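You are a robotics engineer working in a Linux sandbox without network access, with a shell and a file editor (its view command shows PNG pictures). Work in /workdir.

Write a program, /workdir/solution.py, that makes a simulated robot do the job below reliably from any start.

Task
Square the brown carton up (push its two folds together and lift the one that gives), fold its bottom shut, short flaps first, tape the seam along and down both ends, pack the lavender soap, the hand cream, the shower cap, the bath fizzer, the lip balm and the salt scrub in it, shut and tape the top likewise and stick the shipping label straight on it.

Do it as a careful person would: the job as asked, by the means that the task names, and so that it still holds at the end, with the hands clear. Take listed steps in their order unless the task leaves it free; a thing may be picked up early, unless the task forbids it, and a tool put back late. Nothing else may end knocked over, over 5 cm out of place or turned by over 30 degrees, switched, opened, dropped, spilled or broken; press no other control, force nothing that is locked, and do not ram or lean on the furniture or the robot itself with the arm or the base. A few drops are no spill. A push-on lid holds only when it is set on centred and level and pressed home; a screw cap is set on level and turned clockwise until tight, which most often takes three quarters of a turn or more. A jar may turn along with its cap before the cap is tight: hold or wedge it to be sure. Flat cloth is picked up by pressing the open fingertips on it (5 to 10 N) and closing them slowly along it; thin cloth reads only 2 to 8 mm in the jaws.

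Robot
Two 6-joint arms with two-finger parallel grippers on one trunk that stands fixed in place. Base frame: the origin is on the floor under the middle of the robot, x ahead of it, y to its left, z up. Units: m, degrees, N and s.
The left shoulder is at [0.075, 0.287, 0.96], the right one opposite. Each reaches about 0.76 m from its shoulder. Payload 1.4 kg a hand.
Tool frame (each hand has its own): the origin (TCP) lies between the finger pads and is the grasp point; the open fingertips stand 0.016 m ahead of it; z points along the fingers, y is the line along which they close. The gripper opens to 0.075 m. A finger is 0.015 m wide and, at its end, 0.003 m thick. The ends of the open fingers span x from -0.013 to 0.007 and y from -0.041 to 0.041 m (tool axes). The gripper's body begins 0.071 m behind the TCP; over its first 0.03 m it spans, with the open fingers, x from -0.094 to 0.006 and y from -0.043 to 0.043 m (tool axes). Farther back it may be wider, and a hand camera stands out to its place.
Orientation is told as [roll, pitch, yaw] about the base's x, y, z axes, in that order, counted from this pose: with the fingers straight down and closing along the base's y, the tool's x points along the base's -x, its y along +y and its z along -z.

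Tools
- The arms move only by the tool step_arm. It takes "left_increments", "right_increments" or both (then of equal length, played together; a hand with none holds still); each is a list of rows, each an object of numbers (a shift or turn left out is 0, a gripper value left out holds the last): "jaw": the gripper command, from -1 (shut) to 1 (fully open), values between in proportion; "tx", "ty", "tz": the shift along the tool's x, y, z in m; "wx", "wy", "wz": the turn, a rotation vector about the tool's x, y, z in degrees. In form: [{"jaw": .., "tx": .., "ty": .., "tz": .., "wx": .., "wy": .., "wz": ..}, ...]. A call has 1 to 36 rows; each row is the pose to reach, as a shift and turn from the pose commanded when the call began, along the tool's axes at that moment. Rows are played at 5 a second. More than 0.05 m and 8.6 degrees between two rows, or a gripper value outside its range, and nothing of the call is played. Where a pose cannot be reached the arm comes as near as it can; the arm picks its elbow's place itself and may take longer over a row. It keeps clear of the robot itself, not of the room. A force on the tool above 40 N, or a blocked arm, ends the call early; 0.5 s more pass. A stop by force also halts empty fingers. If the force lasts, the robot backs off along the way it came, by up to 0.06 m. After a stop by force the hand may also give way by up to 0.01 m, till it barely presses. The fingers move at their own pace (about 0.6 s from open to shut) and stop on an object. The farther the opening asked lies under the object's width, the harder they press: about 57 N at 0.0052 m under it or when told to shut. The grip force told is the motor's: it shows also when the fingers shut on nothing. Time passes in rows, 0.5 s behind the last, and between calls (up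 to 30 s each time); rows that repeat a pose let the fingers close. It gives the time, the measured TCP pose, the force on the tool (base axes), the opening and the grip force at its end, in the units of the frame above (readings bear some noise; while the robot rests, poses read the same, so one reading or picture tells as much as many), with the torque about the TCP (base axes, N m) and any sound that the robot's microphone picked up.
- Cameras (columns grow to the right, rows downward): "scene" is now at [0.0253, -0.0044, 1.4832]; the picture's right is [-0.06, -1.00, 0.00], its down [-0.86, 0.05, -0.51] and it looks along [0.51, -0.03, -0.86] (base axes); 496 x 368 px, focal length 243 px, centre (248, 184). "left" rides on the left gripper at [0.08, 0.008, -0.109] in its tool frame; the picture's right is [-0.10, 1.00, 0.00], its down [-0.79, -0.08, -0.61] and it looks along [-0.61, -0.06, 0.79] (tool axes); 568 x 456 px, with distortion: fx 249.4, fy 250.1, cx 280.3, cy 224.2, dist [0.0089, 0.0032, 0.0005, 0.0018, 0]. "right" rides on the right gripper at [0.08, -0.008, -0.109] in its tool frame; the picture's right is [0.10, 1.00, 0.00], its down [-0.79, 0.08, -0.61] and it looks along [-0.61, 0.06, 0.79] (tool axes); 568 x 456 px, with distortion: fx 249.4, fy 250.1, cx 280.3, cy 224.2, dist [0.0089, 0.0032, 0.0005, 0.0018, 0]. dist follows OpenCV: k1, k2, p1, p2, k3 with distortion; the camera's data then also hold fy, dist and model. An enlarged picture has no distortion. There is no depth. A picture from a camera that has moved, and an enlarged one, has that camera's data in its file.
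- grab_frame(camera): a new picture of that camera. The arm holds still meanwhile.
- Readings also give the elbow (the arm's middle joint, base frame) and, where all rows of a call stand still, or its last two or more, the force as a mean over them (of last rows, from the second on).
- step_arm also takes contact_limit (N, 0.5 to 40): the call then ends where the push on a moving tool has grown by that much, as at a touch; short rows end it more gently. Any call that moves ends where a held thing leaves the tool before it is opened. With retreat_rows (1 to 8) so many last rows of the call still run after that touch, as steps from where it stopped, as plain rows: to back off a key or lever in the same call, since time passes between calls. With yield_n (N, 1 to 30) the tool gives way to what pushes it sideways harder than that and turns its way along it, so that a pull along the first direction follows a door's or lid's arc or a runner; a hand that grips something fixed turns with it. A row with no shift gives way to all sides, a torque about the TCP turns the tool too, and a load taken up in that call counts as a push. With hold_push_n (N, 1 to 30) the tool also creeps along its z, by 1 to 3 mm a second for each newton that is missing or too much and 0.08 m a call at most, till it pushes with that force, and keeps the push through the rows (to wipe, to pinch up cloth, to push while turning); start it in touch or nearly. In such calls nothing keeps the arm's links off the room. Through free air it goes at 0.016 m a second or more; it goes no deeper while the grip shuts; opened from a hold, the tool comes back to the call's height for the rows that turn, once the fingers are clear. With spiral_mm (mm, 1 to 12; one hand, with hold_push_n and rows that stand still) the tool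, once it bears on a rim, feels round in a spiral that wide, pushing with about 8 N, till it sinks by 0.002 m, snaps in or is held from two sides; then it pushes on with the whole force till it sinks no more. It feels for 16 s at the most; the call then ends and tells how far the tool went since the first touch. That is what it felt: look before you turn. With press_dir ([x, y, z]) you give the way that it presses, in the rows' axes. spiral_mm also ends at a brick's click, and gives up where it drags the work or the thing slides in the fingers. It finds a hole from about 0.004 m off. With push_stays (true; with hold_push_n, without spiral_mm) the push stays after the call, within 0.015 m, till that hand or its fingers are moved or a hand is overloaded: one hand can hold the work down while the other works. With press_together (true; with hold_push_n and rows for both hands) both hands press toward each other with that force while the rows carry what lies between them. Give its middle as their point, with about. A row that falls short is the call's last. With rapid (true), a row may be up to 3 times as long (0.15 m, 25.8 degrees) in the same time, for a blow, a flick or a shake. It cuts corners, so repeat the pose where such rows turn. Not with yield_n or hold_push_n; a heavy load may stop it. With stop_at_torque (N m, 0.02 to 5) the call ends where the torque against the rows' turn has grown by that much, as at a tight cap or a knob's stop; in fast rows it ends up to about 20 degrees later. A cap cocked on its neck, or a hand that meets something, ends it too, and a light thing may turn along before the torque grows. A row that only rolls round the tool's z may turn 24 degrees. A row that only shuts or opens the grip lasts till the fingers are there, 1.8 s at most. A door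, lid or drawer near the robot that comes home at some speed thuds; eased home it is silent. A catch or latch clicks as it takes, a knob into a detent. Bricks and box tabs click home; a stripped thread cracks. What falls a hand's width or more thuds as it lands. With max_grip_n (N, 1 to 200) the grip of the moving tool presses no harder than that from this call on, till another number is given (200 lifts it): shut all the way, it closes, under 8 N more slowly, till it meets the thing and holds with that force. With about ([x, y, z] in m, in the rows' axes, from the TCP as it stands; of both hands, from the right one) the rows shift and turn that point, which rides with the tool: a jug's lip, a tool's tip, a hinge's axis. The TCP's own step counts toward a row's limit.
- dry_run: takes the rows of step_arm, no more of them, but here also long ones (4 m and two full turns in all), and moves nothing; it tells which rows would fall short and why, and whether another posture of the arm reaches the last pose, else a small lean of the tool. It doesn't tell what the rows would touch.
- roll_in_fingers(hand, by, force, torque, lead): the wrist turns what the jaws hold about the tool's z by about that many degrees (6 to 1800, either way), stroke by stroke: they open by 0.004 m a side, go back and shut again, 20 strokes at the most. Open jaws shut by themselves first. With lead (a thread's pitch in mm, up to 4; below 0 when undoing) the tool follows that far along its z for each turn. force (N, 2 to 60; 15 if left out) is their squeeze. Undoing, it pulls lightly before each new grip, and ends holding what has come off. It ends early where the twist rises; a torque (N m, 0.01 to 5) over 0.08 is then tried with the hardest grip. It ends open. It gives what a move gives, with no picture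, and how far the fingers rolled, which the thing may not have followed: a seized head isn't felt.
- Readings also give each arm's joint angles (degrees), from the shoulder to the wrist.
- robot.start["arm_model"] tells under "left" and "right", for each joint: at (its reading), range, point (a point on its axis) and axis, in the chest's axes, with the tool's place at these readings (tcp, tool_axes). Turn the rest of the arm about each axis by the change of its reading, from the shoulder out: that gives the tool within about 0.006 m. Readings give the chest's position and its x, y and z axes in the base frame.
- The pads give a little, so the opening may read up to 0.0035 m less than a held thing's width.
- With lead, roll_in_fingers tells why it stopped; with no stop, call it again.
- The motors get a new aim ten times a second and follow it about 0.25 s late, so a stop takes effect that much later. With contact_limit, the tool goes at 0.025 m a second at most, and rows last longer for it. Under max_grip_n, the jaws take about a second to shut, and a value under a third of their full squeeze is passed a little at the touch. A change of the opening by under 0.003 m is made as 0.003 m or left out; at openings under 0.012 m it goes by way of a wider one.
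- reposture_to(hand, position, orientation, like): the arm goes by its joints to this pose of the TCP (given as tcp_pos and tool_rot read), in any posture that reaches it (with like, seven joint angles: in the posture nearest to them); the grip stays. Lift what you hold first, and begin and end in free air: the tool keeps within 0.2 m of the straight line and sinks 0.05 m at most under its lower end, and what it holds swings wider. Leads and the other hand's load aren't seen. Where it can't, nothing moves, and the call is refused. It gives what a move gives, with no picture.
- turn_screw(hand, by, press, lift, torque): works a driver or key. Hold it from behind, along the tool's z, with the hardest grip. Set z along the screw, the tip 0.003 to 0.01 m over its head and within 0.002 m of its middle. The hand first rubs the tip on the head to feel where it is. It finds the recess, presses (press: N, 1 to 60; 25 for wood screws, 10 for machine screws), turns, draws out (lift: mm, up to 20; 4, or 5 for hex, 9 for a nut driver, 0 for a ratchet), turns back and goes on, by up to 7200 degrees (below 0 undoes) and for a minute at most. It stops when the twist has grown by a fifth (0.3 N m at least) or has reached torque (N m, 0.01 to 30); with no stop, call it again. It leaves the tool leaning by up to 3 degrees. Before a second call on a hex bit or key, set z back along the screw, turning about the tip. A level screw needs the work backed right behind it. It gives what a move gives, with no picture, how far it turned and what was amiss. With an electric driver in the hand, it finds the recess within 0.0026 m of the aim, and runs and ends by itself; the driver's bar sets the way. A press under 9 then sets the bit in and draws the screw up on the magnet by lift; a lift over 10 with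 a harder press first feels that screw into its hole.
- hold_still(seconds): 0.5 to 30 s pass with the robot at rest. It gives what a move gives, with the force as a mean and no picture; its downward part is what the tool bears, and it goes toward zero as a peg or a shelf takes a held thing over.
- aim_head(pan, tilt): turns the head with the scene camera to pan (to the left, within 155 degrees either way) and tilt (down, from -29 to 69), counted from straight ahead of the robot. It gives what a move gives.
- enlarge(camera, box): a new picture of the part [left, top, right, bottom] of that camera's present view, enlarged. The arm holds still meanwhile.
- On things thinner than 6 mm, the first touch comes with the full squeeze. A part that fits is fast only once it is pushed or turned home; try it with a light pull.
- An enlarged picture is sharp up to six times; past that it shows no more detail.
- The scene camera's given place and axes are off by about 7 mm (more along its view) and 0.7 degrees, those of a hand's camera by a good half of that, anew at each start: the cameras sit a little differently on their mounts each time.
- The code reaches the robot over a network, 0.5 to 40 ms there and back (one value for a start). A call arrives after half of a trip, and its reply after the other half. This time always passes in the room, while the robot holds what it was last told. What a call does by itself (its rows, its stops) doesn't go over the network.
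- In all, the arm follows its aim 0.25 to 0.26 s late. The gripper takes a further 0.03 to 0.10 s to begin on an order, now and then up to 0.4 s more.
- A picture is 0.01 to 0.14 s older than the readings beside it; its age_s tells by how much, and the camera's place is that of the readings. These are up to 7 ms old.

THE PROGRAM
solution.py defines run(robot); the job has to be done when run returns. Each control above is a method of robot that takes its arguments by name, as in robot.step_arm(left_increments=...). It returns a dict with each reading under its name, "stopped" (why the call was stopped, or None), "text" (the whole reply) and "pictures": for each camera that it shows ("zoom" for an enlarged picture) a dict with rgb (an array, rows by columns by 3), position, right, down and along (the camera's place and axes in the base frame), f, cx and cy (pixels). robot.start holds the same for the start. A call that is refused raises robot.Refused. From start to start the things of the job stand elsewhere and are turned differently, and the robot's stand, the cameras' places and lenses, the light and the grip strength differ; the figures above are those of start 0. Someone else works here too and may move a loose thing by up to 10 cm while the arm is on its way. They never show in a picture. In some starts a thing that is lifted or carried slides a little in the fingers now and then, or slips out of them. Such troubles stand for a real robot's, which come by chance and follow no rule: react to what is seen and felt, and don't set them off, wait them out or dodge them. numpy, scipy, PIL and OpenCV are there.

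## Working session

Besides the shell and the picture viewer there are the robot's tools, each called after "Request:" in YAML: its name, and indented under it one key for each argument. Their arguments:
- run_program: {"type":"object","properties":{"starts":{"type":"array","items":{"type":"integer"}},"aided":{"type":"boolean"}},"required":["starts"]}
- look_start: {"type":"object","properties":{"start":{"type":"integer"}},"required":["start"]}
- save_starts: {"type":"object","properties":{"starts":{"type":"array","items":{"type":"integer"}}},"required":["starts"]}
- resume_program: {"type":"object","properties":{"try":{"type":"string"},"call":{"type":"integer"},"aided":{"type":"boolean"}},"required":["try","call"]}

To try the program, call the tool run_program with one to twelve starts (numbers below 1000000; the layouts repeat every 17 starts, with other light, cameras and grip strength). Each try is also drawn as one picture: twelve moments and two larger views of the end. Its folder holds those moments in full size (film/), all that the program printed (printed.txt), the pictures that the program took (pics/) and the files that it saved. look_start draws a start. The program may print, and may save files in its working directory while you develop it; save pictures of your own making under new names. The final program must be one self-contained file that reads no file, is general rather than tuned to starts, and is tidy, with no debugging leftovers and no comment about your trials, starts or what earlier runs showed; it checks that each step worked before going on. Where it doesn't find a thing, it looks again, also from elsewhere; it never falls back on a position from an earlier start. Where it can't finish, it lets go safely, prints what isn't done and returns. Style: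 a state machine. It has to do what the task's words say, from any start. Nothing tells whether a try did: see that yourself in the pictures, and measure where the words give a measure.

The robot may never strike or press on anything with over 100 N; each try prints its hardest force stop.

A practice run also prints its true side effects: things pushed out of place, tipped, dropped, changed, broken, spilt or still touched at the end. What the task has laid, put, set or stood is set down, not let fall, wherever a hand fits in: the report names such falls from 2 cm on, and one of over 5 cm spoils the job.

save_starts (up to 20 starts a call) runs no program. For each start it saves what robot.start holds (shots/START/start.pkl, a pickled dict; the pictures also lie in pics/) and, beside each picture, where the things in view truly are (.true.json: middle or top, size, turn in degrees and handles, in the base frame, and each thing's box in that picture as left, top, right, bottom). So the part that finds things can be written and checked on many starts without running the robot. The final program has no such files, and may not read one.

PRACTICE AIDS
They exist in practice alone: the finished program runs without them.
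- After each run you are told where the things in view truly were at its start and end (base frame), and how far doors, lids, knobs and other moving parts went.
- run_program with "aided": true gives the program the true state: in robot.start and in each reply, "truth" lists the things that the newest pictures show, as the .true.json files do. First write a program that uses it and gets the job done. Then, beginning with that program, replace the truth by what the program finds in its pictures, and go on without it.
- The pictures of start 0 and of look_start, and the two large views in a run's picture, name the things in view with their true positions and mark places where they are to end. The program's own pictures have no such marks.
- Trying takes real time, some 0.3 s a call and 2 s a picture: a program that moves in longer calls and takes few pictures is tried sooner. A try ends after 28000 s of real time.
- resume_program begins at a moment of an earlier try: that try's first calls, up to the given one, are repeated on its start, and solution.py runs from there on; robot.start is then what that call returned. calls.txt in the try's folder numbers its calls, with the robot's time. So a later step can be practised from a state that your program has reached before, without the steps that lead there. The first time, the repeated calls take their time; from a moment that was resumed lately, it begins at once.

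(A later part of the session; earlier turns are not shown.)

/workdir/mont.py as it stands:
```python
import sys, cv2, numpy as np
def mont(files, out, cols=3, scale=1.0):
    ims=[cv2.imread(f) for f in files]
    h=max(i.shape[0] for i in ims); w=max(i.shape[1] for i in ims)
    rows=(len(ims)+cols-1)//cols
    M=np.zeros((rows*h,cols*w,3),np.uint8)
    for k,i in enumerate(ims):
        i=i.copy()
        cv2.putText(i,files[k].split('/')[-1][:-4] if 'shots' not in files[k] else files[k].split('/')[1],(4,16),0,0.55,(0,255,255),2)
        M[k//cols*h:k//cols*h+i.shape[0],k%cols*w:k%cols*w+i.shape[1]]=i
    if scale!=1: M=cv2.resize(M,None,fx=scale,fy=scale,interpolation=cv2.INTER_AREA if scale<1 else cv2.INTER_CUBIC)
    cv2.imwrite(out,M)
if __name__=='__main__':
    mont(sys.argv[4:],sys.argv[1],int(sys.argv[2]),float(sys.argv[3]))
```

```bash
cd /workdir; head -40 runs/092_start40/log.txt | cut -c1-190; tail -8 runs/092_start40/log.txt | cut -c1-200; echo; cat runs/093_start49/log.txt | cut -c1-190
```

```text
resumed 091_start40 305 0.00019999999999997797 [ 0.2993  0.3329  0.9979  0.2983 -0.3327  0.9991]
== tape call 305 t 391 cpu 1
   choose astride_seam right 22 room 27 clear 19 apart 31
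   astride 50 -55
   trace left 0.0 27/39 27/36 27/32 27/28 27/24 28/20 28/15
      [307] see carton: 419 29 31 88 89 49 83 33 r0.71 n310 | true 416 29 31 89 88 46 87 34
[313] shut l [-36  20 183] e[-1 -1  1] 1d F[  0  -2 -15] w0 | r [-287 -246  245] e[1 0 1] 0d F[ 0  0 -1] w0
      [314] snap 424 23 32 88 90 90 90 34
      [315] see carton: 428 22 32 88 90 90 90 33 r0.72 n270 | true 424 23 32 88 90 90 90 34
[323] shut l [-37  31 183] e[ 0 -1  1] 0d F[ 0  0 -9] w0 | r [ 61  -3 187] e[ 7 -4  1] 2d F[  0   1 -18] w65
      [324] snap 424 24 32 89 90 90 90 85
   choose back_off left 3 room 29 clear 19 apart 55
      [329] see carton: 428 24 32 87 90 90 89 90 r0.78 n293 | true 423 25 32 89 90 90 90 90
      [331] see tape gun: 514 413 -55 r0.85 n173 | true 515 414 -55
[338] gun l [447 459 749] e[-1 -1 -1] 0d F[0 0 0] w22
   seat 0 -0.1 rate [ 0.73 53.  ]
   choose bring_gun left 0 room 25 clear 60 apart 60
   seat 0 -0.1 rate [ 0.75 53.  ]
   slip [0 0 0]
[346] ('hover', (np.float64(-0.1435), 0.1345, 0)) l [-143    2  133] e[ 1  2 -2] 1d F[0 0 1] w22 | r [ 49   3 186] e[-4  3  0] 2d F[  0   1 -20] w65
   call 347 | heard: rip
[347] [-0.126  0.134  0.   ] l [-128    1  134] e[-3  1 -1] 1d F[ 4  2 -1] w22 | r [ 49   3 186] e[-4  3  0] 2d F[  1   0 -19] w65
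[348] [-0.126  0.134  0.   ] l [-130    1  134] e[-4  1 -1] 1d F[4 1 0] w22 | r [ 49   3 186] e[-4  3  0] 2d F[  0   0 -20] w65
[349] [-0.126  0.134  0.   ] l [-130    1  134] e[-5  1 -1] 1d F[ 7  2 -2] w22 | r [ 49   3 186] e[-4  3  0] 2d F[  1   0 -19] w65
      [350] snap 424 25 32 89 90 90 90 90
   call 351 | heard: rip
[351] [-0.126  0.146  0.   ] l [-129   -2  148] e[ 1 -2  2] 1d F[5 0 3] w22 | r [ 49   3 186] e[-4  3  0] 2d F[  1   1 -18] w65
[352] [-0.126  0.158  0.   ] l [-129   -2  159] e[ 1 -2  1] 1d F[6 0 3] w22 | r [ 49   3 186] e[-4  3  0] 2d F[  0   1 -19] w65
   call 353 | heard: rip
[353] [-0.126  0.17   0.   ] l [-127   -2  176] e[ 2 -2  6] 1d F[ 5 -1  1] w22 | r [ 49   3 186] e[-4  3  0] 2d F[  0   1 -18] w65
[358] ('hover', (-0.092, 0.1915, 0)) l [-96  -4 197] e[ 0 -4  5] 1d F[ 0  1 -1] w22 | r [ 49   3 186] e[-4  3  0] 2d F[  0   0 -19] w65
   call 359 | heard: rip
[359] [-0.09  0.19  0.  ] l [-95  -5 197] e[-1 -5  7] 2d F[ 0 -2 -8] w22 | r [ 49   3 186] e[-4  3  0] 2d F[  0   0 -19] w65
[360] [-0.09  0.19  0.  ] l [-95  -4 197] e[-1 -4  7] 1d F[ 1 -1 -5] w22 | r [ 49   3 186] e[-4  3  0] 2d F[  1   1 -19] w65
[361] [-0.09  0.19  0.  ] l [-94  -2 198] e[-1 -2  7] 1d F[ 1  2 -6] w22 | r [ 49   3 186] e[-4  3  0] 2d F[ -2   1 -18] w65
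   call 362 | heard: rip
[362] [-0.076  0.192  0.   ] l [-88  -2 198] e[-9 -2 -1] 2d F[  2  -2 -11] w22 | r [ 49   3 186] e[-4  3  0] 2d F[  0   0 -20] w65
      [363] snap 424 25 32 89 90 90 90 90
   choose holding_pose right 1421 room 28 clear 18 apart 60
   call 369 | heard: rip
[397] ('hover', (np.float64(0.1655), 0.22599999999999998, 35)) l [167   0 234] e[0 0 1] 1d F[ 2 -1  2] w22 | r [ 13 -53 186] e[3 5 2] 2d F[  0  -1 -22] w0
   whole True
      [408] see carton: 418 18 35 87 90 90 90 90 r0.62 n341 | true 414 19 35 89 90 90 90 nan
   choose look_from left 2431 room 18 clear 17 apart 60
   tape [0.5  0.48 0.47 0.46 0.44 0.43 0.42 0.44 0.44 0.43 0.43 0.43] [1.04 1.04 1.02 1.03 1.04 1.03 1.03 1.04 1.04 1.02 1.03 1.04]
   tape [0.49 0.46 0.45] [1.18 1.18 1.18]
   tape [0.38 0.35 0.37] [1.11 1.13 1.15]
== tip_over call 411 t 529 cpu 8

resumed 091_start49 68 0.0007000000000000339 [ 0.0996  0.6209  1.0032  0.0993 -0.6215  1.0028]
== lay_out call 68 t 83 cpu 1
   lay out [0.2906 0.2288 0.7652] (np.float64(0.015), np.float64(10.405695372577666)) -> [ 0.3467  0.2086 12.9966  0.1416] 3.253771482240615
   choose slide_flat left 21 room 38 clear 20 apart 60
   choose slide_flat right 6 room 36 clear 10 apart 60
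      [71] see carton: 290 229 -0 2 1 -0 -1 1 r0.46 n189 
      [72] see carton: 290 229 -1 2 1 -1 -1 1 r0.49 n382 (127) (129) 
[81] pressed l [ 0 29 15] e[ 0 -1  2] 1d F[ -1  -3 -14] w0 | r [  -3 -148   18] e[-3  2  3] 1d F[  1   5 -10] w0
[85] slid l [ 0 31 15] e[0 1 1] 0d F[  4  -4 -10] w0 | r [  -3 -150   17] e[-3  0  1] 1d F[ 5  0 -8] w0
      [87] see carton: 345 209 9 1 -0 -5 -1 -0 r0.61 n312 (143) (55) 
== lay_out call 87 t 108 cpu 4
   lay out [0.3452 0.2089 9.029 ] (np.float64(0.135), np.float64(5.173580905850948)) -> [ 0.3452  0.2081 12.8974  0.14  ] 3.2284547984376832
   choose slide_flat left 6 room 38 clear 18 apart 60
   choose slide_flat right 5 room 31 clear 30 apart 60
      [90] see carton: 345 209 9 1 -0 -7 -2 -0 r0.63 n363 
[101] pressed l [ 0 78 14] e[ 0 -2  2] 1d F[ 0  0 -8] w0 | r [  -2 -147   16] e[-2  3  2] 1d F[  3   1 -10] w0
[105] slid l [-3 79 14] e[-3 -1  3] 1d F[-3  0 -7] w0 | r [   0 -150   17] e[0 0 3] 0d F[  2  -1 -11] w0
      [107] see carton: 340 205 17 1 -0 -8 -2 -0 r0.61 n368 (169) (158) 
== lay_out call 107 t 126 cpu 6
   lay out [ 0.3396  0.2052 16.563 ] (np.float64(0.135), np.float64(5.000908962187954)) -> [ 0.3439  0.2087 13.0625  0.1422] 3.1996939785863225
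   choose slide_flat left 5 room 33 clear 26 apart 60
   choose slide_flat right 6 room 33 clear 27 apart 60
      [110] see carton: 340 205 17 1 -0 -9 -3 -0 r0.58 n333 
[121] pressed l [ 1 79 13] e[ 1 -1  2] 1d F[  2  -2 -10] w0 | r [  -2 -146   17] e[-2  4  3] 2d F[  0   1 -10] w0
[125] slid l [-2 78 14] e[-2 -2  3] 1d F[ 5  3 -8] w0 | r [   1 -150   17] e[1 0 3] 1d F[ 0 -1 -7] w0
      [127] see carton: 351 202 10 1 0 -10 -3 1 r0.59 n382 (168) (156) 
== lay_out call 127 t 144 cpu 8
   lay out [0.3508 0.2018 9.6726] (np.float64(0.135), np.float64(4.701089836425622)) -> [ 0.3446  0.2093 13.2026  0.1431] 3.1965235638686393
   choose slide_flat left 25 room 37 clear 22 apart 60
   choose slide_flat right 5 room 30 clear 30 apart 60
      [130] see carton: 351 201 10 1 0 -11 -4 1 r0.62 n341 
[142] pressed l [ 0 28 14] e[ 0 -2  2] 1d F[  0  -3 -12] w0 | r [  -1 -148   16] e[-1  2  2] 1d F[  0   2 -10] w0
[146] slid l [ 0 27 15] e[ 0 -3  3] 1d F[-3  2 -8] w0 | r [  -1 -151   16] e[-1 -1  2] 0d F[ 5  5 -9] w0
      [148] see carton: 343 208 14 1 1 -12 -4 1 r0.61 n345 (158) (146) 
== lay_out call 148 t 162 cpu 11
   lay out [ 0.3429  0.2078 14.3958] (np.float64(0.135), np.float64(3.6372227224906286)) -> [ 0.381   0.1546 26.0254  0.1218] 5.072257219484604
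== square call 148 t 162 cpu 11
   choose push_folds left 0 room 42 clear 13 apart 60
   choose push_folds right 5 room 17 clear 25 apart 60
      [151] see carton: 343 208 14 1 1 -12 -5 1 r0.56 n426 
[155] table l [  0 127   6] e[ 0 -1  3] 1d F[ 0 -3 -8] w0
[159] table r [   0 -281    2] e[0 0 4] 0d F[-1  0 -8] w0
[164] in l [  0 108   7] e[0 0 0] 0d F[-1 -2 -1] w0 | r [   1 -262    6] e[ 2 -1 -1] 0d F[ 3  2 -1] w0
[165] 2 l [ -1 117   3] e[-1  7 -5] 3d F[ -1 -23  -8] w0 | r [   2 -266    9] e[ 2 -4  2] 2d F[ 4 25 -1] w0
      [166] snap 
[167] 5 l [ -1 117   3] e[-1  7 -5] 3d F[ -1 -25  -6] w0 | r [   3 -266   12] e[ 3 -3 -3] 2d F[-1 26  1] w0
[168] 9 l [ -1 116   3] e[-1  6 -4] 3d F[  0 -25  -6] w0 | r [   4 -264   23] e[ 4 -2 -1] 1d F[-1 23  0] w0
[169] 15 l [  0 115   4] e[ 0  5 -3] 2d F[  0 -17  -5] w0 | r [   4 -260   37] e[ 4 -1 -2] 1d F[-3 16 -1] w0
      [170] snap 345 209 15 14 0 nan -0 nan
[171] 25 l [  0 114   5] e[ 0  3 -2] 2d F[ 1 -9 -2] w0 | r [   4 -252   59] e[ 4 -1 -4] 1d F[ 0  9 -1] w0
[172] 40 l [  0 113   4] e[ 0  3 -3] 1d F[-2 -7  1] w0 | r [   2 -234   90] e[ 3 -3 -3] 1d F[ 0  7 -2] w0
[173] 55 l [  1 113   5] e[ 1  3 -3] 1d F[-1 -7  1] w0 | r [   3 -212  115] e[ 3 -8 -3] 2d F[ 1  7 -3] w0
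      [174] snap 345 209 14 49 0 nan -0 nan
[175] 70 l [  1 114   5] e[ 1  3 -5] 2d F[-1 -6  2] w0 | r [   4 -177  138] e[ 4 -8  2] 2d F[ 3  8 -7] w0
[176] 85 l [  1 116  17] e[ 1  1 -3] 1d F[ 0 -1  1] w0 | r [   2 -128  143] e[ 2  3 -1] 1d F[6 5 1] w0
[177] 88 l [ 0 73 18] e[ 0  2 -3] 1d F[ 0 -2  2] w0 | r [  -1 -165  140] e[ 0  3 -5] 1d F[-3 -1 -1] w0
[178] 92 l [ 0 27 20] e[ 0  2 -2] 1d F[-1 -2  1] w0 | r [  -1 -200  140] e[-1  4 -5] 1d F[-3  0  0] w0
[179] 100 l [  1 -16  20] e[ 1  3 -2] 1d F[-1 -3  2] w0 | r [   0 -226  137] e[ 0  1 -6] 1d F[-3  0 -1] w0
      [180] snap 
      [184] see carton: 375 82 14 39 -1 -13 -6 2 r0.59 n415 (183) (15) | true 374 82 14 40 0 nan -0 nan
== overbend call 184 t 197 cpu 13
   choose overbend right 2 room 28 clear 60 apart 60
   choose overbend left 1 room 33 clear 14 apart 60
      [187] see carton: 374 82 14 39 -1 -14 -7 3 r0.57 n403 | true 374 82 14 40 0 nan -0 nan
[194] 104.0 l [  1 119   4] e[ 1  4 -4] 2d F[ 1 -1  0] w0 | r [  2 -49 145] e[ 2 10  1] 3d F[ 3  1 -5] w45
      [195] snap 374 87 14 106 0 nan -0 nan
[200] 135 l [  1 230 139] e[ 1  0 -1] 1d F[0 0 1] w0 | r [ -3  -3 108] e[-3 -2  3] 1d F[  3   6 -14] w45
      [201] snap 374 76 14 135 nan 0 -0 nan
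      [206] see carton: 374 76 13 81 1 -14 -2 -1 r0.72 n401 (228) (38) | true 374 76 14 81 0 nan nan nan
== stand call 206 t 224 cpu 15
   choose stand_up right 109 room 19 clear 42 apart 60
   stand (-0.02, 30, 57, -1)
      [208] see carton: 374 76 13 81 1 -14 -2 -2 r0.73 n290 | true 374 76 14 81 0 0 -0 0
[213] pinched r [285  11 932] e[1 1 0] 0d F[ 0 -1  2] w0
      [214] snap 437 95 20 79 0 -1 -0 1
TROUBLE stand the flap is not between the fingers
[214]  l [300 329 984] e[ 0 -1  0] 1d F[-1  0  0] w0 | r [285  11 932] e[1 1 0] 0d F[ 0 -1  2] w0
      [217] see carton: 373 56 19 85 -3 -12 -2 -14 r0.40 n448 | true 437 95 20 90 nan nan nan nan
      [218] see carton: 437 96 19 79 1 -11 -1 -3 r0.72 n822 (216) (470) | true 437 95 20 90 nan nan nan nan
      [219] see tape gun: 342 526 -1 r0.85 n245 | true 342 524 0
      [220] see label feeder: 487 354 -0 r0.82 n203 | true 489 355 0
      [221] see tray: 269 -228 15 r0.80 n102 
      [222] see leaflet: 615 154 0 r0.73 n182 
      [223] see lavender soap: 242 -324 19 0 0 0 r0.88 n116 | true 244 -321 18
      [224] see hand cream: 235 -237 12 0 0 0 r0.85 n117 | true 236 -235 12
      [225] see shower cap: 194 -160 18 0 0 0 r0.93 n48 | true 195 -158 18
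      [226] see bath fizzer: 305 -130 11 0 0 0 r0.92 n88 | true 306 -128 12
      [227] see lip balm: 334 -210 0 0 0 0 r0.65 n58 | true 336 -208 15
      [228] see lip balm: 334 -210 0 0 0 0 r0.66 n116 (59) (59) | true 336 -208 15
      [229] see salt scrub: 343 -293 0 0 0 0 r0.81 n67 | true 344 -291 15
== stand call 229 t 244 cpu 23
   choose stand_up right 115 room 29 clear 60 apart 60
   stand (-0.02, 40, 42, -1)
      [231] see carton: 435 97 19 78 2 -7 -1 -4 r0.66 n323 | true 437 95 20 79 0 -1 -0 1
[236] pinched r [369  22 938] e[12  6 17] 6d F[-1  0  0] w4
      [237] snap 438 104 20 77 0 -22 -0 1
[242] stood r [454 -17 988] e[3 1 7] 1d F[ -1   0 -10] w2
      [243] snap 444 70 36 72 0 1 -0 -3
   choose off_flap right 6 room 27 clear 60 apart 60
      [248] see carton: 449 71 37 71 -0 2 2 -6 r0.59 n541 (238) (14) | true 468 83 37 90 0 1 0 nan
== ready_gun call 248 t 281 cpu 27
```

```bash
cd /workdir; ls; wc -l src/*.py; cat src/mk.sh; ls runs | tail -20
```

```text
__pycache__
dev
last.sh
mont.py
pics
runs
shots
solution.py
src
src_075
src_076
src_079
src_080
src_084
src_088
src_090
src_091
src_ctx10
start0
   216 src/a_geo.py
   183 src/b_plan.py
   209 src/c_arms.py
    26 src/d_carton.py
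   100 src/dev_rig.py
   243 src/e_eyes.py
   134 src/f_fit.py
    76 src/fake.py
    51 src/g_shapes.py
   332 src/h_bench.py
   213 src/i_square.py
   261 src/j_flaps.py
   135 src/k_gun.py
   187 src/k_tape.py
    90 src/l_flip.py
    59 src/lib.py
   118 src/m_pack.py
    95 src/n_label.py
   227 src/o_job.py
     4 src/x1.py
    15 src/x2.py
     3 src/x3.py
    38 src/x4.py
    14 src/x5.py
    41 src/x6.py
     4 src/x7.py
  3074 total
#!/bin/bash
cd /workdir/src; cat [a-z]_*.py dev_rig.py "$@" > /workdir/solution.py; python3 -c "import ast;ast.parse(open('/workdir/solution.py').read())"
089_start22
089_start23
090_start26
090_start27
090_start28
090_start32
091_start24
091_start29
091_start35
091_start37
091_start38
091_start39
091_start40
091_start42
091_start47
091_start48
091_start49
091_start50
092_start40
093_start49
```

```bash
cd /workdir; cat src/i_square.py
```

```text
# ---------------------------------------------------- squaring the carton up

# The angle between the walls, the push on the folds, and how much of the sideways shift has been made.
SQUARING = ((2, 26, 0), (5, 26, 0), (9, 23, 0), (15, 17, 0), (25, 12, 0), (40, 8.5, 0), (55, 6, 0), (70, 5, 0), (85, 4.5, 0),
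            (88, 4.5, 0.33), (92, 4.5, 0.67), (100, 3.5, 1))
FORK = 0.045


def corner(angle):
    """The fold that gives, in the frame of the lying carton."""
    return V(0, -HALF[0] - 2 * HALF[1] * cos(angle), CARD + 2 * HALF[1] * sin(angle))


def outline(angle):
    """Points round the ends and along the folds of the lying carton."""
    folds, xs = np.array([HALF[0] * Y, -HALF[0] * Y, corner(angle), corner(angle) + 2 * HALF[0] * Y]), np.linspace(-1, 1, 9) * (WALL / 2 + FLAP)
    ring = np.concatenate([np.linspace(a, b, 7, endpoint=False) for a, b in zip(folds, np.roll(folds, 1, 0))])
    return np.concatenate([ring + X * x for x in xs[[0, -1]]] + [folds + X * x for x in xs[1:-1]])


def on_fold(h, angle, lean=0, pitch=0):
    """A shut tool on its fold: the left one low at the fold that stays, the right one just under the one that rises."""
    if h == 'left':
        up = np.interp(angle, (55, 70, 85, 92), (0, 0.002, 0.012, 0.015))
        return tip([0, HALF[0] + 0.4 * up, 0.0015 + up], leaning(np.interp(angle, (70, 100), (-35, -44)), pitch))
    under = spin(0, -12) @ V(0, np.interp(angle, (0, 60), (0.002, 0.006)), np.interp(angle, (10, 50), (0.005, 0.012)))
    return tip(corner(angle) - under, leaning(5 + lean * np.interp(angle, (40, 90), (0, 1)), pitch))


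def fork(angle, pitch=0):
    """The right tool astride the raised fold, with a finger on the top wall and one on the side wall."""
    steep = max(angle, 68)
    along = FORK * cos(22) - CARD / sin(steep) + (FORK * sin(22) - CARD) * cos(steep) / sin(steep)
    return tip(corner(angle) + V(0, along, CARD), leaning(22, pitch), FORK / 2)


def flap_edge(shape, x, flap):
    """A frame in the middle of a flap's free edge, with x into the flap and z out of its outer face."""
    return shape.frames(x[None])[0, 4 + flap] @ pose(FLAP * Z, np.column_stack([-Z, Y, X]))


def on_flap(h, spot, side, flip, depth=0.022, slope=0):
    """A tool round a flap's edge, in the edge's frame: at a spot along it, turned inward by side, and sloping down."""
    return pose([0, -SIDE[h] * spot, 0.008 * slope / 42], spin(1, slope)) @ tip(depth * X, spin(2, -SIDE[h] * side) @ axes(X, x=flip * Y))


def squaring_cost(g, rows):
    """For rows of x, y, heading of the flat carton and of its later shift to the right: how much room the squaring lacks."""
    F, shut = flat(*rows.T[:3]), hand_balls(0)
    later = F @ flat(0, -np.maximum(rows[:, 3], 0), 0, 0)
    pushes = [(h, [shifted(on_fold(h, 2, 0, pitch), 0.018 * SIDE[h] * Y)], shut) for h in HANDS for pitch in (0, 5, 10)]
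    pushes += [('right', [on_fold('right', 70, 25, 10)], shut)]
    grips = [('right', [fork(135, 10)], hand_balls(FORK)),
             ('right', [pose(corner(78) + V(-WALL / 2 - FLAP, HALF[0], 0)) @ on_flap('right', -0.02, side, -1, -0.02, 48) for side in (10, 30)], hand_balls(0.056))]
    rising = np.concatenate([outline(angle) for angle in (2, 45, 90)])
    return (crowding(g, g.carton, F, rising, pushes, 0.025) + crowding(g, g.carton, later, np.r_[outline(110), outline(135)], grips, 0.025)
            + (rows[:, 3] / 0.25) ** 2)


def best_shift(g):
    """The shift that suits the flat carton where it lies, and the cost."""
    rows = np.array([[*g.carton.x[:3], shift] for shift in np.linspace(0, 0.15, 11)])
    costs = squaring_cost(g, rows)
    return rows[costs.argmin(), 3], costs.min()


def squaring_place(g):
    """Where the flat carton is best squared up, of the places to which it can be slid past the other things."""
    here, blocks, edge = np.r_[g.carton.x[:3], 0.05], g.boxes(g.carton), outline(2)

    def gaps(rows):
        return clearance(placed(flat(*rows.T[:3]), edge), np.zeros(len(edge)), blocks)

    def cost(rows):
        on_the_way = np.min([gaps(here + share * (rows - here)) for share in (0.25, 0.5, 0.75)], 0)
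        return squaring_cost(g, rows) + 6 * lack(on_the_way + spare, 0.02) + (((rows - here) / (0.25, 0.25, 70, 9)) ** 2).sum(1)

    spare = max(0, 0.02 - gaps(here[None])[0])
    return cheapest(cost, here, (0.06, 0.06, 12, 0.05), 1000)


def slide_flat(g, goal):
    """Both hands press on the flat carton and slide it."""
    way, paths = [blend(g.carton.frame, goal, s) for s in np.linspace(0, 1, 5)], {}
    keys = [(y, about_z, lean) for y in (0, 0.05) for about_z in (-20, 0, 20, 40, 60) for lean in (10, 20, 30, 40)]
    for h, spot in zip(HANDS, (V(0, 0.08, 0.008), V(0, -0.15, 0.012))):
        options = [[F @ tip(spot - y * Y, spin(2, SIDE[h] * about_z) @ leaning(-SIDE[h] * lean, 8)) for F in way] for y, about_z, lean in keys]
        options = [[shifted(P[0], 0.035 * Z)] + P for P in options]
        above, *paths[h] = options[choose(g, h, options, cost=V(*[y + abs(about_z) / 400 + abs(25 - lean) / 150 for y, about_z, lean in keys]))]
        g.travel(h, above, width=0)
    g.confirm(g.carton, slack=0.015)
    g.follow({h: [shifted(P[0], up * Z) for up in (0.02, 0.012)] for h, P in paths.items()}, v=0.05)
    for h, P in paths.items():
        g.touch(h, -0.018 * Z, 4.5, 0.003)
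        paths[h] = [shifted(T, np.clip(g.tcp(h)[2, 3] - P[0][2, 3] - 0.002, -0.004, 0.006) * Z) for T in P]
    g.push = dict.fromkeys(HANDS, -9 * Z)
    g.follow({h: [P[0]] * 2 for h, P in paths.items()}, v=0.03)
    g.show('pressed', F=way[0])  # dev
    g.drag = {h: 3 * unit(P[-1][:3, 3] - P[0][:3, 3] + 1e-6) for h, P in paths.items()}
    g.carton.expect(frame=goal)
    g.follow({h: P[1:] for h, P in paths.items()}, v=0.06, w=15, most=4)
    g.show('slid', F=goal)  # dev
    g.relax(*HANDS)
    g.move({h: shifted(g.aim[h], 0.04 * Z) for h in HANDS}, v=0.06)


def push_folds(g, shift, vigour):
    """The hands push the two folds together while the right one lifts its fold, till the walls are past square."""
    C, paths, out = g.carton.frame, {}, {}
    keys = [(lean, pitch) for lean in (0, 12, 25, 35) for pitch in (0, 5, 10)]
    for h in HANDS:
        options = [[C @ shifted(on_fold(h, angle, *key), -share * shift * Y) for angle, _, share in SQUARING] for key in keys]
        paths[h], out[h] = options[choose(g, h, options, cost=V(*[lean / 150 + pitch / 80 for lean, pitch in keys]))], SIDE[h] * C[:3, 1]
        g.travel(h, shifted(paths[h][0], 0.018 * out[h] + 0.04 * Z), width=0)
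    moved = g.confirm(g.carton)
    paths = {h: [moved @ T for T in P] for h, P in paths.items()}
    g.follow({h: [shifted(P[0], 0.018 * out[h] + up * Z) for up in (0.02, 0.008)] for h, P in paths.items()}, v=0.06)
    for h in HANDS:
        g.touch(h, -0.021 * Z, 4.5, 0.0035)
        table = tip_of(g.tcp(h))[2] - TABLE
        g.show('table', [h], F=C)  # dev
        if abs(table) > 0.009:
            raise Trouble('the table is not felt beside the fold')
        paths[h] = [shifted(T, table * Z) for T in paths[h]]
    g.move({h: shifted(P[0], 0.016 * out[h] + 0.006 * Z) for h, P in paths.items()}, v=0.05)
    g.follow({h: [shifted(P[0], off * out[h]) for off in (0.015, 0.011, 0.007)] for h, P in paths.items()}, v=0.05, most=4)
    g.move({h: shifted(P[0], -0.002 * out[h]) for h, P in paths.items()}, v=0.03, rest=1)
    g.show('in', F=C)  # dev
    for k, (angle, force, _) in enumerate(SQUARING):
        force *= vigour if angle < 20 else 1
        g.push = {'left': -force * (out['left'] + 0.25 * Z), 'right': -force * out['right'] - angle / 30 * Z}
        g.move({h: P[k] for h, P in paths.items()}, v=0.06, rest=int(angle < 20))
        g.show(angle, F=C)  # dev
        if angle in (2, 15, 55, 100): g.snap(at(C, [0, -0.03, 0.06]), 2)  # dev
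        stuck = angle == 40 and np.linalg.norm(tip_of(g.tcp('left')) - tip_of(g.tcp('right'))) > 0.366
        if stuck:
            g.move({'right': paths['right'][0]}, v=0.06)
            break
    else:
        g.carton.expect(frame=C @ pose(-shift * Y), angle=43)
    g.push = {h: np.zeros(3) for h in HANDS}
    if not stuck:
        g.move({'right': [shifted(T, shift * out['right']) for T in paths['right'][8:4:-1]]}, v=0.08)
    g.move({h: shifted(g.aim[h], 0.02 * out[h] + 0.01 * Z) for h in HANDS}, v=0.06)
    g.move({h: shifted(g.aim[h], 0.02 * out[h] + 0.04 * Z) for h in HANDS}, v=0.1)


def overbend(g):
    """The right hand bends the half open carton as far as it goes, so that it springs back to nearly square."""
    C, start = g.carton.frame, g.carton.angle
    left, angles = C[:3, 1], (start, *np.linspace(start + 8, 104, 5), 112, 120, 128, 135)
    options = [[C @ fork(angle, pitch) for angle in (*angles, 90, 80, 72)] for pitch in (0, 6, 12, 20)]
    path = options[choose(g, 'right', options, width=FORK, cost=V(0, 0.05, 0.1, 0.4))]
    options = [[C @ tip([0, HALF[0] + y, z], leaning(-42, pitch)) for y, z in ((0.025, 0.03), (0.015, 0.008), (0.005, 0.008), (0.03, 0.03), (0.06, 0.09), (0.12, 0.14))]
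               for pitch in (-10, 0, 10)]
    stop = options[choose(g, 'left', options, cost=V(0.1, 0, 0.1))]
    g.travel('left', stop[0], width=0)
    g.travel('right', shifted(path[0], 0.03 * Z - 0.015 * left), width=FORK)
    g.still_there(g.carton)
    g.follow({'left': stop[1], 'right': shifted(path[0], 0.004 * Z - 0.012 * left)}, v=0.06)
    g.move({'left': stop[2], 'right': path[0]}, v=0.05)
    for angle, T in zip(angles[1:], path[1:]):
        g.push['right'] = 3.5 * (angle < 105) * left - np.interp(angle, (70, 100), (1, 7)) * Z
        g.move({'right': T}, v=0.07, rest=int(angle in (104, 135)))
        if angle in (104, 135): g.show(angle, F=C); g.snap(at(C, [0, -0.03, 0.06]), 2)  # dev
        if angle == 104:
            g.move({'left': stop[3:]}, v=0.12)
    g.carton.expect(angle=77)
    g.push['right'] = -2 * Z
    g.move({'right': path[8:4:-1]}, v=0.06)
    g.push['right'] = np.zeros(3)
    g.move({'right': [shifted(T, 0.004 * k * Z) for k, T in enumerate(path[-3:])] + [shifted(path[-1], 0.05 * Z - 0.06 * left)]}, v=0.07)


def stand_up(g, h, way, S):
    """A hand pinches the near flap of the lying carton's top wall, and stands the carton on its far end, at S."""
    carton, blocks = g.carton, g.boxes(g.carton)
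    start = flap_edge(carton.shape, carton.x, RIGHT if way == STANDING else 4 + NEAR)
    body = at(inv(start), carton.shape.points(carton.x[None])[0][0, ::9])
    goal = np.r_[spot_of(S), carton.x[3:] if way == STANDING else SHUT_BELOW]
    end = flap_edge(CARTON[way], goal, RIGHT if way == STANDING else FAR)

    def lifted(E):
        P = at(E, body)
        ups = TABLE + np.arange(0.025, 0.11, 0.01) - P[:, 2].min()
        return shifted(E, Z * ups[np.argmax(np.minimum(clearance(P + ups[:, None, None] * Z, np.zeros(len(P)), blocks), 0.015))])

    ways = {slope: [lifted(blend(start @ pose(R=spin(1, slope)), end, s)) for s in np.linspace(0, 1, 7)] + [end] for slope in (26, 34, 42, 50, 57)}
    keys = [(spot, side, slope, flip) for spot in (-0.04, -0.02, 0, 0.02) for side in range(-10, 41, 10) for slope in ways for flip in (1, -1)]
    options = [[start @ on_flap(h, spot, side, flip, depth, slope) for depth in (-0.02, 0.022)] + [E @ on_flap(h, spot, side, flip) for E in ways[slope]]
               for spot, side, slope, flip in keys]
    cost = V(*[3 * abs(spot + 0.01) + abs(side - 10) / 150 + abs(slope - 38) / 60 for spot, side, slope, _ in keys])
    best = choose(g, h, options, width=0.066, other=g.body(OTHER[h]), cost=cost)
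    path, slope = options[best], keys[best][2]
    log('   stand', keys[best])  # dev
    g.travel(h, path[0], width=0.056 + 0.015 * (slope > 42))
    g.confirm(carton)
    g.follow({h: path[:2]})
    for width, ahead, up in ((0.04, 0.001, 0.006), (0.025, 0.004, 0.017), (0, 0.008, 0.033)):
        g.move({h: shifted(path[1], slope / 42 * (ahead * start[:3, 0] + up * Z))}, v=0.03, rest=2, width={h: width})
    g.show('pinched', [h]); g.snap(start[:3, 3], 2)  # dev
    if not 0.0015 < g.width(h) < 0.007:
        raise Trouble('the flap is not between the fingers')
    g.load[h] = Load(mass=0.09)
    carton.expect(way, S)
    g.move({h: path[2:-1]}, v=0.11, w=35)
    g.follow({h: [shifted(path[-1], up * Z) for up in (0.028, 0.022)]}, v=0.05)
    g.touch(h, -0.03 * Z, 5, 0.005)
    g.show('stood', [h]); g.snap(end[:3, 3], 2)  # dev
    g.load[h] = EMPTY
    release(g, h)
```

```bash
cd /workdir; for d in runs/08[4-9]* runs/09*; do grep -H -A1 "   stand (" $d/log.txt 2>/dev/null | sed 's/runs\///; s/\/log.txt//' | cut -c1-150 | grep -v '^--' | paste - - | cut -c1-230; done | awk '{print}' | tail -70
```

```text
084_start18:   stand (0, 30, 42, -1)	084_start18-      [142] see carton: 435 72 -8 76 6 -9 0 -3 r0.74 n207 
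084_start18:   stand (-0.02, 30, 34, 1)	084_start18-      [537] see carton: 422 -21 10 87 90 90 90 90 r0.58 n202 
084_start25:   stand (-0.02, 30, 50, -1)	084_start25-      [142] see carton: 409 90 10 81 3 -12 -1 1 r0.76 n310 | true 408 90 11 80 0 0 -0 0
084_start25:   stand (-0.02, 30, 34, 1)	084_start25-      [458] see carton: 393 -18 10 88 90 90 90 90 r0.64 n227 
084_start31:   stand (-0.02, 30, 50, -1)	084_start31-      [158] see carton: 405 129 -3 78 2 -14 1 -3 r0.73 n180 | true 403 122 -3 81 0 0 0 0
084_start31:   stand (-0.02, 20, 34, 1)	084_start31-      [547] see carton: 455 83 10 87 90 90 90 90 r0.62 n203 
084_start33:   stand (0, 30, 50, -1)	084_start33-      [157] see carton: 420 71 -3 79 2 -13 -0 -2 r0.76 n212 | true 421 69 -3 80 0 0 0 0
084_start33:   stand (-0.02, 30, 34, 1)	084_start33-      [455] see carton: 453 -20 11 89 90 90 90 90 r0.63 n210 
089_start17:   stand (-0.02, 30, 50, -1)	089_start17-      [156] see carton: 428 100 -3 79 1 -14 1 2 r0.71 n230 | true 425 95 -3 81 0 0 -0 0
089_start17:   stand (-0.02, 30, 34, 1)	089_start17-      [623] see carton: 453 81 10 86 90 90 90 90 r0.55 n226 
089_start19:   stand (0, 30, 50, -1)	089_start19-      [186] see carton: 412 139 -3 77 3 -12 1 2 r0.76 n191 
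089_start19:   stand (-0.02, 10, 34, 1)	089_start19-      [473] see carton: 426 85 10 89 90 90 90 90 r0.74 n177 
089_start22:   stand (-0.02, 30, 50, -1)	089_start22-      [156] see carton: 411 107 -3 79 1 -8 1 -2 r0.75 n213 | true 413 103 -3 80 0 0 -0 0
089_start22:   stand (-0.02, 30, 34, -1)	089_start22-      [178] see carton: 447 108 -1 76 4 -2 0 -4 r0.75 n264 | true 449 105 -1 77 0 -1 -0 1
089_start23:   stand (-0.02, 20, 50, -1)	089_start23-      [143] see carton: 418 35 -4 77 6 -11 0 -2 r0.75 n208 | true 417 30 -4 80 0 0 -0 0
090_start26:   stand (-0.02, 20, 50, -1)	090_start26-      [142] see carton: 387 105 19 81 2 -10 0 -3 r0.70 n306 
090_start26:   stand (-0.02, 20, 34, 1)	090_start26-      [423] see carton: 424 15 9 88 90 90 90 90 r0.66 n199 
090_start27:   stand (-0.02, 20, 50, -1)	090_start27-      [156] see carton: 397 11 9 80 1 -7 -1 -5 r0.59 n310 
090_start27:   stand (-0.02, 20, 42, -1)	090_start27-      [179] see carton: 427 3 6 85 4 -0 3 -6 r0.70 n267 
090_start27:   stand (-0.02, 20, 42, 1)	090_start27-      [479] see carton: 426 -21 10 87 90 90 90 90 r0.56 n162 
090_start28:   stand (-0.02, 20, 57, -1)	090_start28-      [188] see carton: 402 96 6 80 3 -11 -1 2 r0.75 n205 
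090_start28:   stand (-0.02, 20, 34, 1)	090_start28-      [470] see carton: 424 -20 11 87 90 90 90 90 r0.52 n219 
091_start24:   stand (0, 30, 42, -1)	091_start24-      [176] see carton: 422 111 -5 77 2 -14 0 -3 r0.71 n212 
091_start24:   stand (-0.02, 30, 34, 1)	091_start24-      [472] see carton: 454 16 10 88 90 90 90 90 r0.68 n191 
091_start29:   stand (-0.02, 30, 50, -1)	091_start29-      [150] see carton: 415 106 -3 79 1 -11 0 2 r0.72 n257 
091_start29:   stand (-0.02, 30, 34, 1)	091_start29-      [458] see carton: 451 83 11 89 90 90 90 90 r0.59 n269 
091_start35:   stand (0, 30, 42, -1)	091_start35-      [151] see carton: 423 68 -5 79 3 -12 0 -4 r0.74 n249 
091_start35:   stand (-0.02, 30, 34, 1)	091_start35-      [447] see carton: 425 -20 11 89 90 90 90 90 r0.68 n197 
091_start37:   stand (-0.04, 20, 42, -1)	091_start37-      [194] see carton: 405 104 16 80 1 -7 -0 -3 r0.69 n321 
091_start37:   stand (-0.02, 20, 34, 1)	091_start37-      [490] see carton: 423 49 1 90 90 90 90 90 r0.67 n204 
091_start38:   stand (0, 20, 50, -1)	091_start38-      [151] see carton: 402 -46 18 81 2 -8 -4 -1 r0.66 n317 
091_start38:   stand (-0.02, 30, 42, 1)	091_start38-      [507] see carton: 392 -19 10 89 90 90 90 90 r0.64 n187 
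091_start39:   stand (-0.04, 20, 42, -1)	091_start39-      [175] see carton: 407 114 -0 78 5 -4 0 -4 r0.74 n224 
091_start39:   stand (-0.02, 40, 34, 1)	091_start39-      [471] see carton: 455 13 10 87 90 90 90 90 r0.61 n270 
091_start40:   stand (-0.02, 20, 50, -1)	091_start40-      [151] see carton: 413 102 -4 79 2 -11 1 0 r0.77 n180 
091_start42:   stand (-0.02, 20, 50, -1)	091_start42-      [150] see carton: 409 91 7 80 4 -5 1 -2 r0.74 n262 
091_start42:   stand (-0.02, 30, 34, 1)	091_start42-      [439] see carton: 393 -21 10 88 90 90 90 90 r0.62 n241 
091_start47:   stand (-0.02, 30, 50, -1)	091_start47-      [152] see carton: 395 111 1 80 1 -5 2 -3 r0.75 n231 
091_start47:   stand (-0.02, 20, 34, 1)	091_start47-      [440] see carton: 421 85 10 88 90 90 90 90 r0.63 n221 
091_start48:   stand (-0.02, 30, 42, -1)	091_start48-      [152] see carton: 419 117 -7 79 0 -6 1 -4 r0.76 n216 
091_start48:   stand (-0.02, 20, 34, 1)	091_start48-      [466] see carton: 454 85 10 89 90 90 90 90 r0.70 n180 
091_start49:   stand (-0.02, 30, 42, -1)	091_start49-      [168] see carton: 379 115 28 81 0 -13 -2 -2 r0.61 n322 
091_start49:   stand (-0.02, 10, 34, 1)	091_start49-      [467] see carton: 425 50 2 91 90 90 90 90 r0.66 n191 
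091_start50:   stand (-0.04, 20, 50, -1)	091_start50-      [154] see carton: 422 42 -5 77 7 -14 1 -1 r0.67 n239 
091_start50:   stand (-0.02, 30, 34, 1)	091_start50-      [441] see carton: 452 -19 10 88 90 90 90 90 r0.62 n223 
093_start49:   stand (-0.02, 30, 57, -1)	093_start49-      [208] see carton: 374 76 13 81 1 -14 -2 -2 r0.73 n290 | true 374 76 14 81 0 0 -0 0
093_start49:   stand (-0.02, 40, 42, -1)	093_start49-      [231] see carton: 435 97 19 78 2 -7 -1 -4 r0.66 n323 | true 437 95 20 79 0 -1 -0 1
```

```bash
cd /workdir; grep -n "== stand" -A14 runs/093_start49/log.txt | cut -c1-220 | head -60; grep -h "TROUBLE" runs/09[01]*/log.txt | cut -c1-100 | sort | uniq -c | sort -rn
```

```text
70:== stand call 206 t 224 cpu 15
71-   choose stand_up right 109 room 19 clear 42 apart 60
72-   stand (-0.02, 30, 57, -1)
73-      [208] see carton: 374 76 13 81 1 -14 -2 -2 r0.73 n290 | true 374 76 14 81 0 0 -0 0
74-[213] pinched r [285  11 932] e[1 1 0] 0d F[ 0 -1  2] w0
75-      [214] snap 437 95 20 79 0 -1 -0 1
76-TROUBLE stand the flap is not between the fingers
77-[214]  l [300 329 984] e[ 0 -1  0] 1d F[-1  0  0] w0 | r [285  11 932] e[1 1 0] 0d F[ 0 -1  2] w0
78-      [217] see carton: 373 56 19 85 -3 -12 -2 -14 r0.40 n448 | true 437 95 20 90 nan nan nan nan
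79-      [218] see carton: 437 96 19 79 1 -11 -1 -3 r0.72 n822 (216) (470) | true 437 95 20 90 nan nan nan nan
80-      [219] see tape gun: 342 526 -1 r0.85 n245 | true 342 524 0
81-      [220] see label feeder: 487 354 -0 r0.82 n203 | true 489 355 0
82-      [221] see tray: 269 -228 15 r0.80 n102 
83-      [222] see leaflet: 615 154 0 r0.73 n182 
84-      [223] see lavender soap: 242 -324 19 0 0 0 r0.88 n116 | true 244 -321 18
--
91:== stand call 229 t 244 cpu 23
92-   choose stand_up right 115 room 29 clear 60 apart 60
93-   stand (-0.02, 40, 42, -1)
94-      [231] see carton: 435 97 19 78 2 -7 -1 -4 r0.66 n323 | true 437 95 20 79 0 -1 -0 1
95-[236] pinched r [369  22 938] e[12  6 17] 6d F[-1  0  0] w4
96-      [237] snap 438 104 20 77 0 -22 -0 1
97-[242] stood r [454 -17 988] e[3 1 7] 1d F[ -1   0 -10] w2
98-      [243] snap 444 70 36 72 0 1 -0 -3
99-   choose off_flap right 6 room 27 clear 60 apart 60
100-      [248] see carton: 449 71 37 71 -0 2 2 -6 r0.59 n541 (238) (14) | true 468 83 37 90 0 1 0 nan
101-== ready_gun call 248 t 281 cpu 27
      6 TROUBLE recover review the carton is not to be found
      3 TROUBLE square an arm is in the way of the other
      2 TROUBLE tape the carton has moved
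      2 TROUBLE tape an arm is in the way of the other
      2 TROUBLE far_flap the flap has sprung back
      1 TROUBLE stand the flap is not between the fingers
      1 TROUBLE square the carton has not opened
      1 TROUBLE recover let_go stopped in row 12 (left hand): the force on the tool passed its limit at 44 N
      1 TROUBLE pack the shower cap has moved
      1 TROUBLE pack the lavender soap has moved
      1 TROUBLE pack something has slipped from the right hand
      1 TROUBLE lay_out stopped in row 5 (left hand): the force on the tool passed its limit at 50 N (the re
      1 TROUBLE lay_out stopped in row 4 (left hand): the force on the tool passed its limit at 53 N (the re
```

```bash
cd /workdir; sed -n 205,216p runs/093_start49/calls.txt | cut -c1-200; ls runs/093_start49/pics | sed -n 1,200p | tr '\n' ' ' | cut -c1-1500; cat dev/pics.py
```

```text
205 223.6 s step_arm
206 223.6 s enlarge
207 228.7 s step_arm
208 228.7 s enlarge
209 230.0 s step_arm
210 231.1 s step_arm
211 232.5 s step_arm
212 234.0 s step_arm
213 235.7 s step_arm
214 235.7 s enlarge
215 241.1 s step_arm
216 243.8 s step_arm
080_zoom.json 080_zoom.png 085_zoom.json 085_zoom.png 086_zoom.json 086_zoom.png 103_zoom.json 103_zoom.png 107_zoom.json 107_zoom.png 126_zoom.json 126_zoom.png 129_zoom.json 129_zoom.png 148_zoom.json 148_zoom.png 152_zoom.json 152_zoom.png 171_zoom.json 171_zoom.png 175_zoom.json 175_zoom.png 191_zoom.json 191_zoom.png 195_zoom.json 195_zoom.png 200_zoom.json 200_zoom.png 206_zoom.json 206_zoom.png 211_zoom.json 211_zoom.png 214_zoom.json 214_zoom.png 223_zoom.json 223_zoom.png 229_zoom.json 229_zoom.png 235_zoom.json 235_zoom.png 238_zoom.json 238_zoom.png 244_zoom.json 244_zoom.png 248_zoom.json 248_zoom.png 249_zoom.json 249_zoom.png 250_zoom.json 250_zoom.png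 251_zoom.json 251_zoom.png 252_zoom.json 252_zoom.png 253_zoom.json 253_zoom.png 254_zoom.json 254_zoom.png 255_zoom.json 255_zoom.png 256_zoom.json 256_zoom.png 257_zoom.json 257_zoom.png 258_zoom.json 258_zoom.png 259_zoom.json 259_zoom.png 260_zoom.json 260_zoom.png 263_zoom.json 263_zoom.png 269_zoom.json 269_zoom.png 276_zoom.json 276_zoom.png 281_zoom.json 281_zoom.png 
import sys,glob,re
def pics_of(run):
    calls=[l.split() for l in open(f'/workdir/runs/{run}/calls.txt') if l[0].isdigit()]
    ns=[int(c[0]) for c in calls if c[3] in('enlarge','grab_frame')]
    return ns
if __name__=='__main__':
    run=sys.argv[1]
    calls=[l.split() for l in open(f'/workdir/runs/{run}/calls.txt') if l[0].isdigit()]
    z=[int(c[0]) for c in calls if c[3]=='enlarge']
    fs=sorted(glob.glob(f'/workdir/runs/{run}/pics/*zoom.png'),key=lambda f:int(f.split('/')[-1].split('_')[0]))
    m=dict(zip(z[::-1],fs[::-1]))
    print(' '.join(m[int(a)] for a in sys.argv[2:]))
```

```bash
cd /workdir; python3 mont.py pics/m.png 2 1.2 $(python3 dev/pics.py 093_start49 208 214 231 237) && echo ok
```

```text
ok
```

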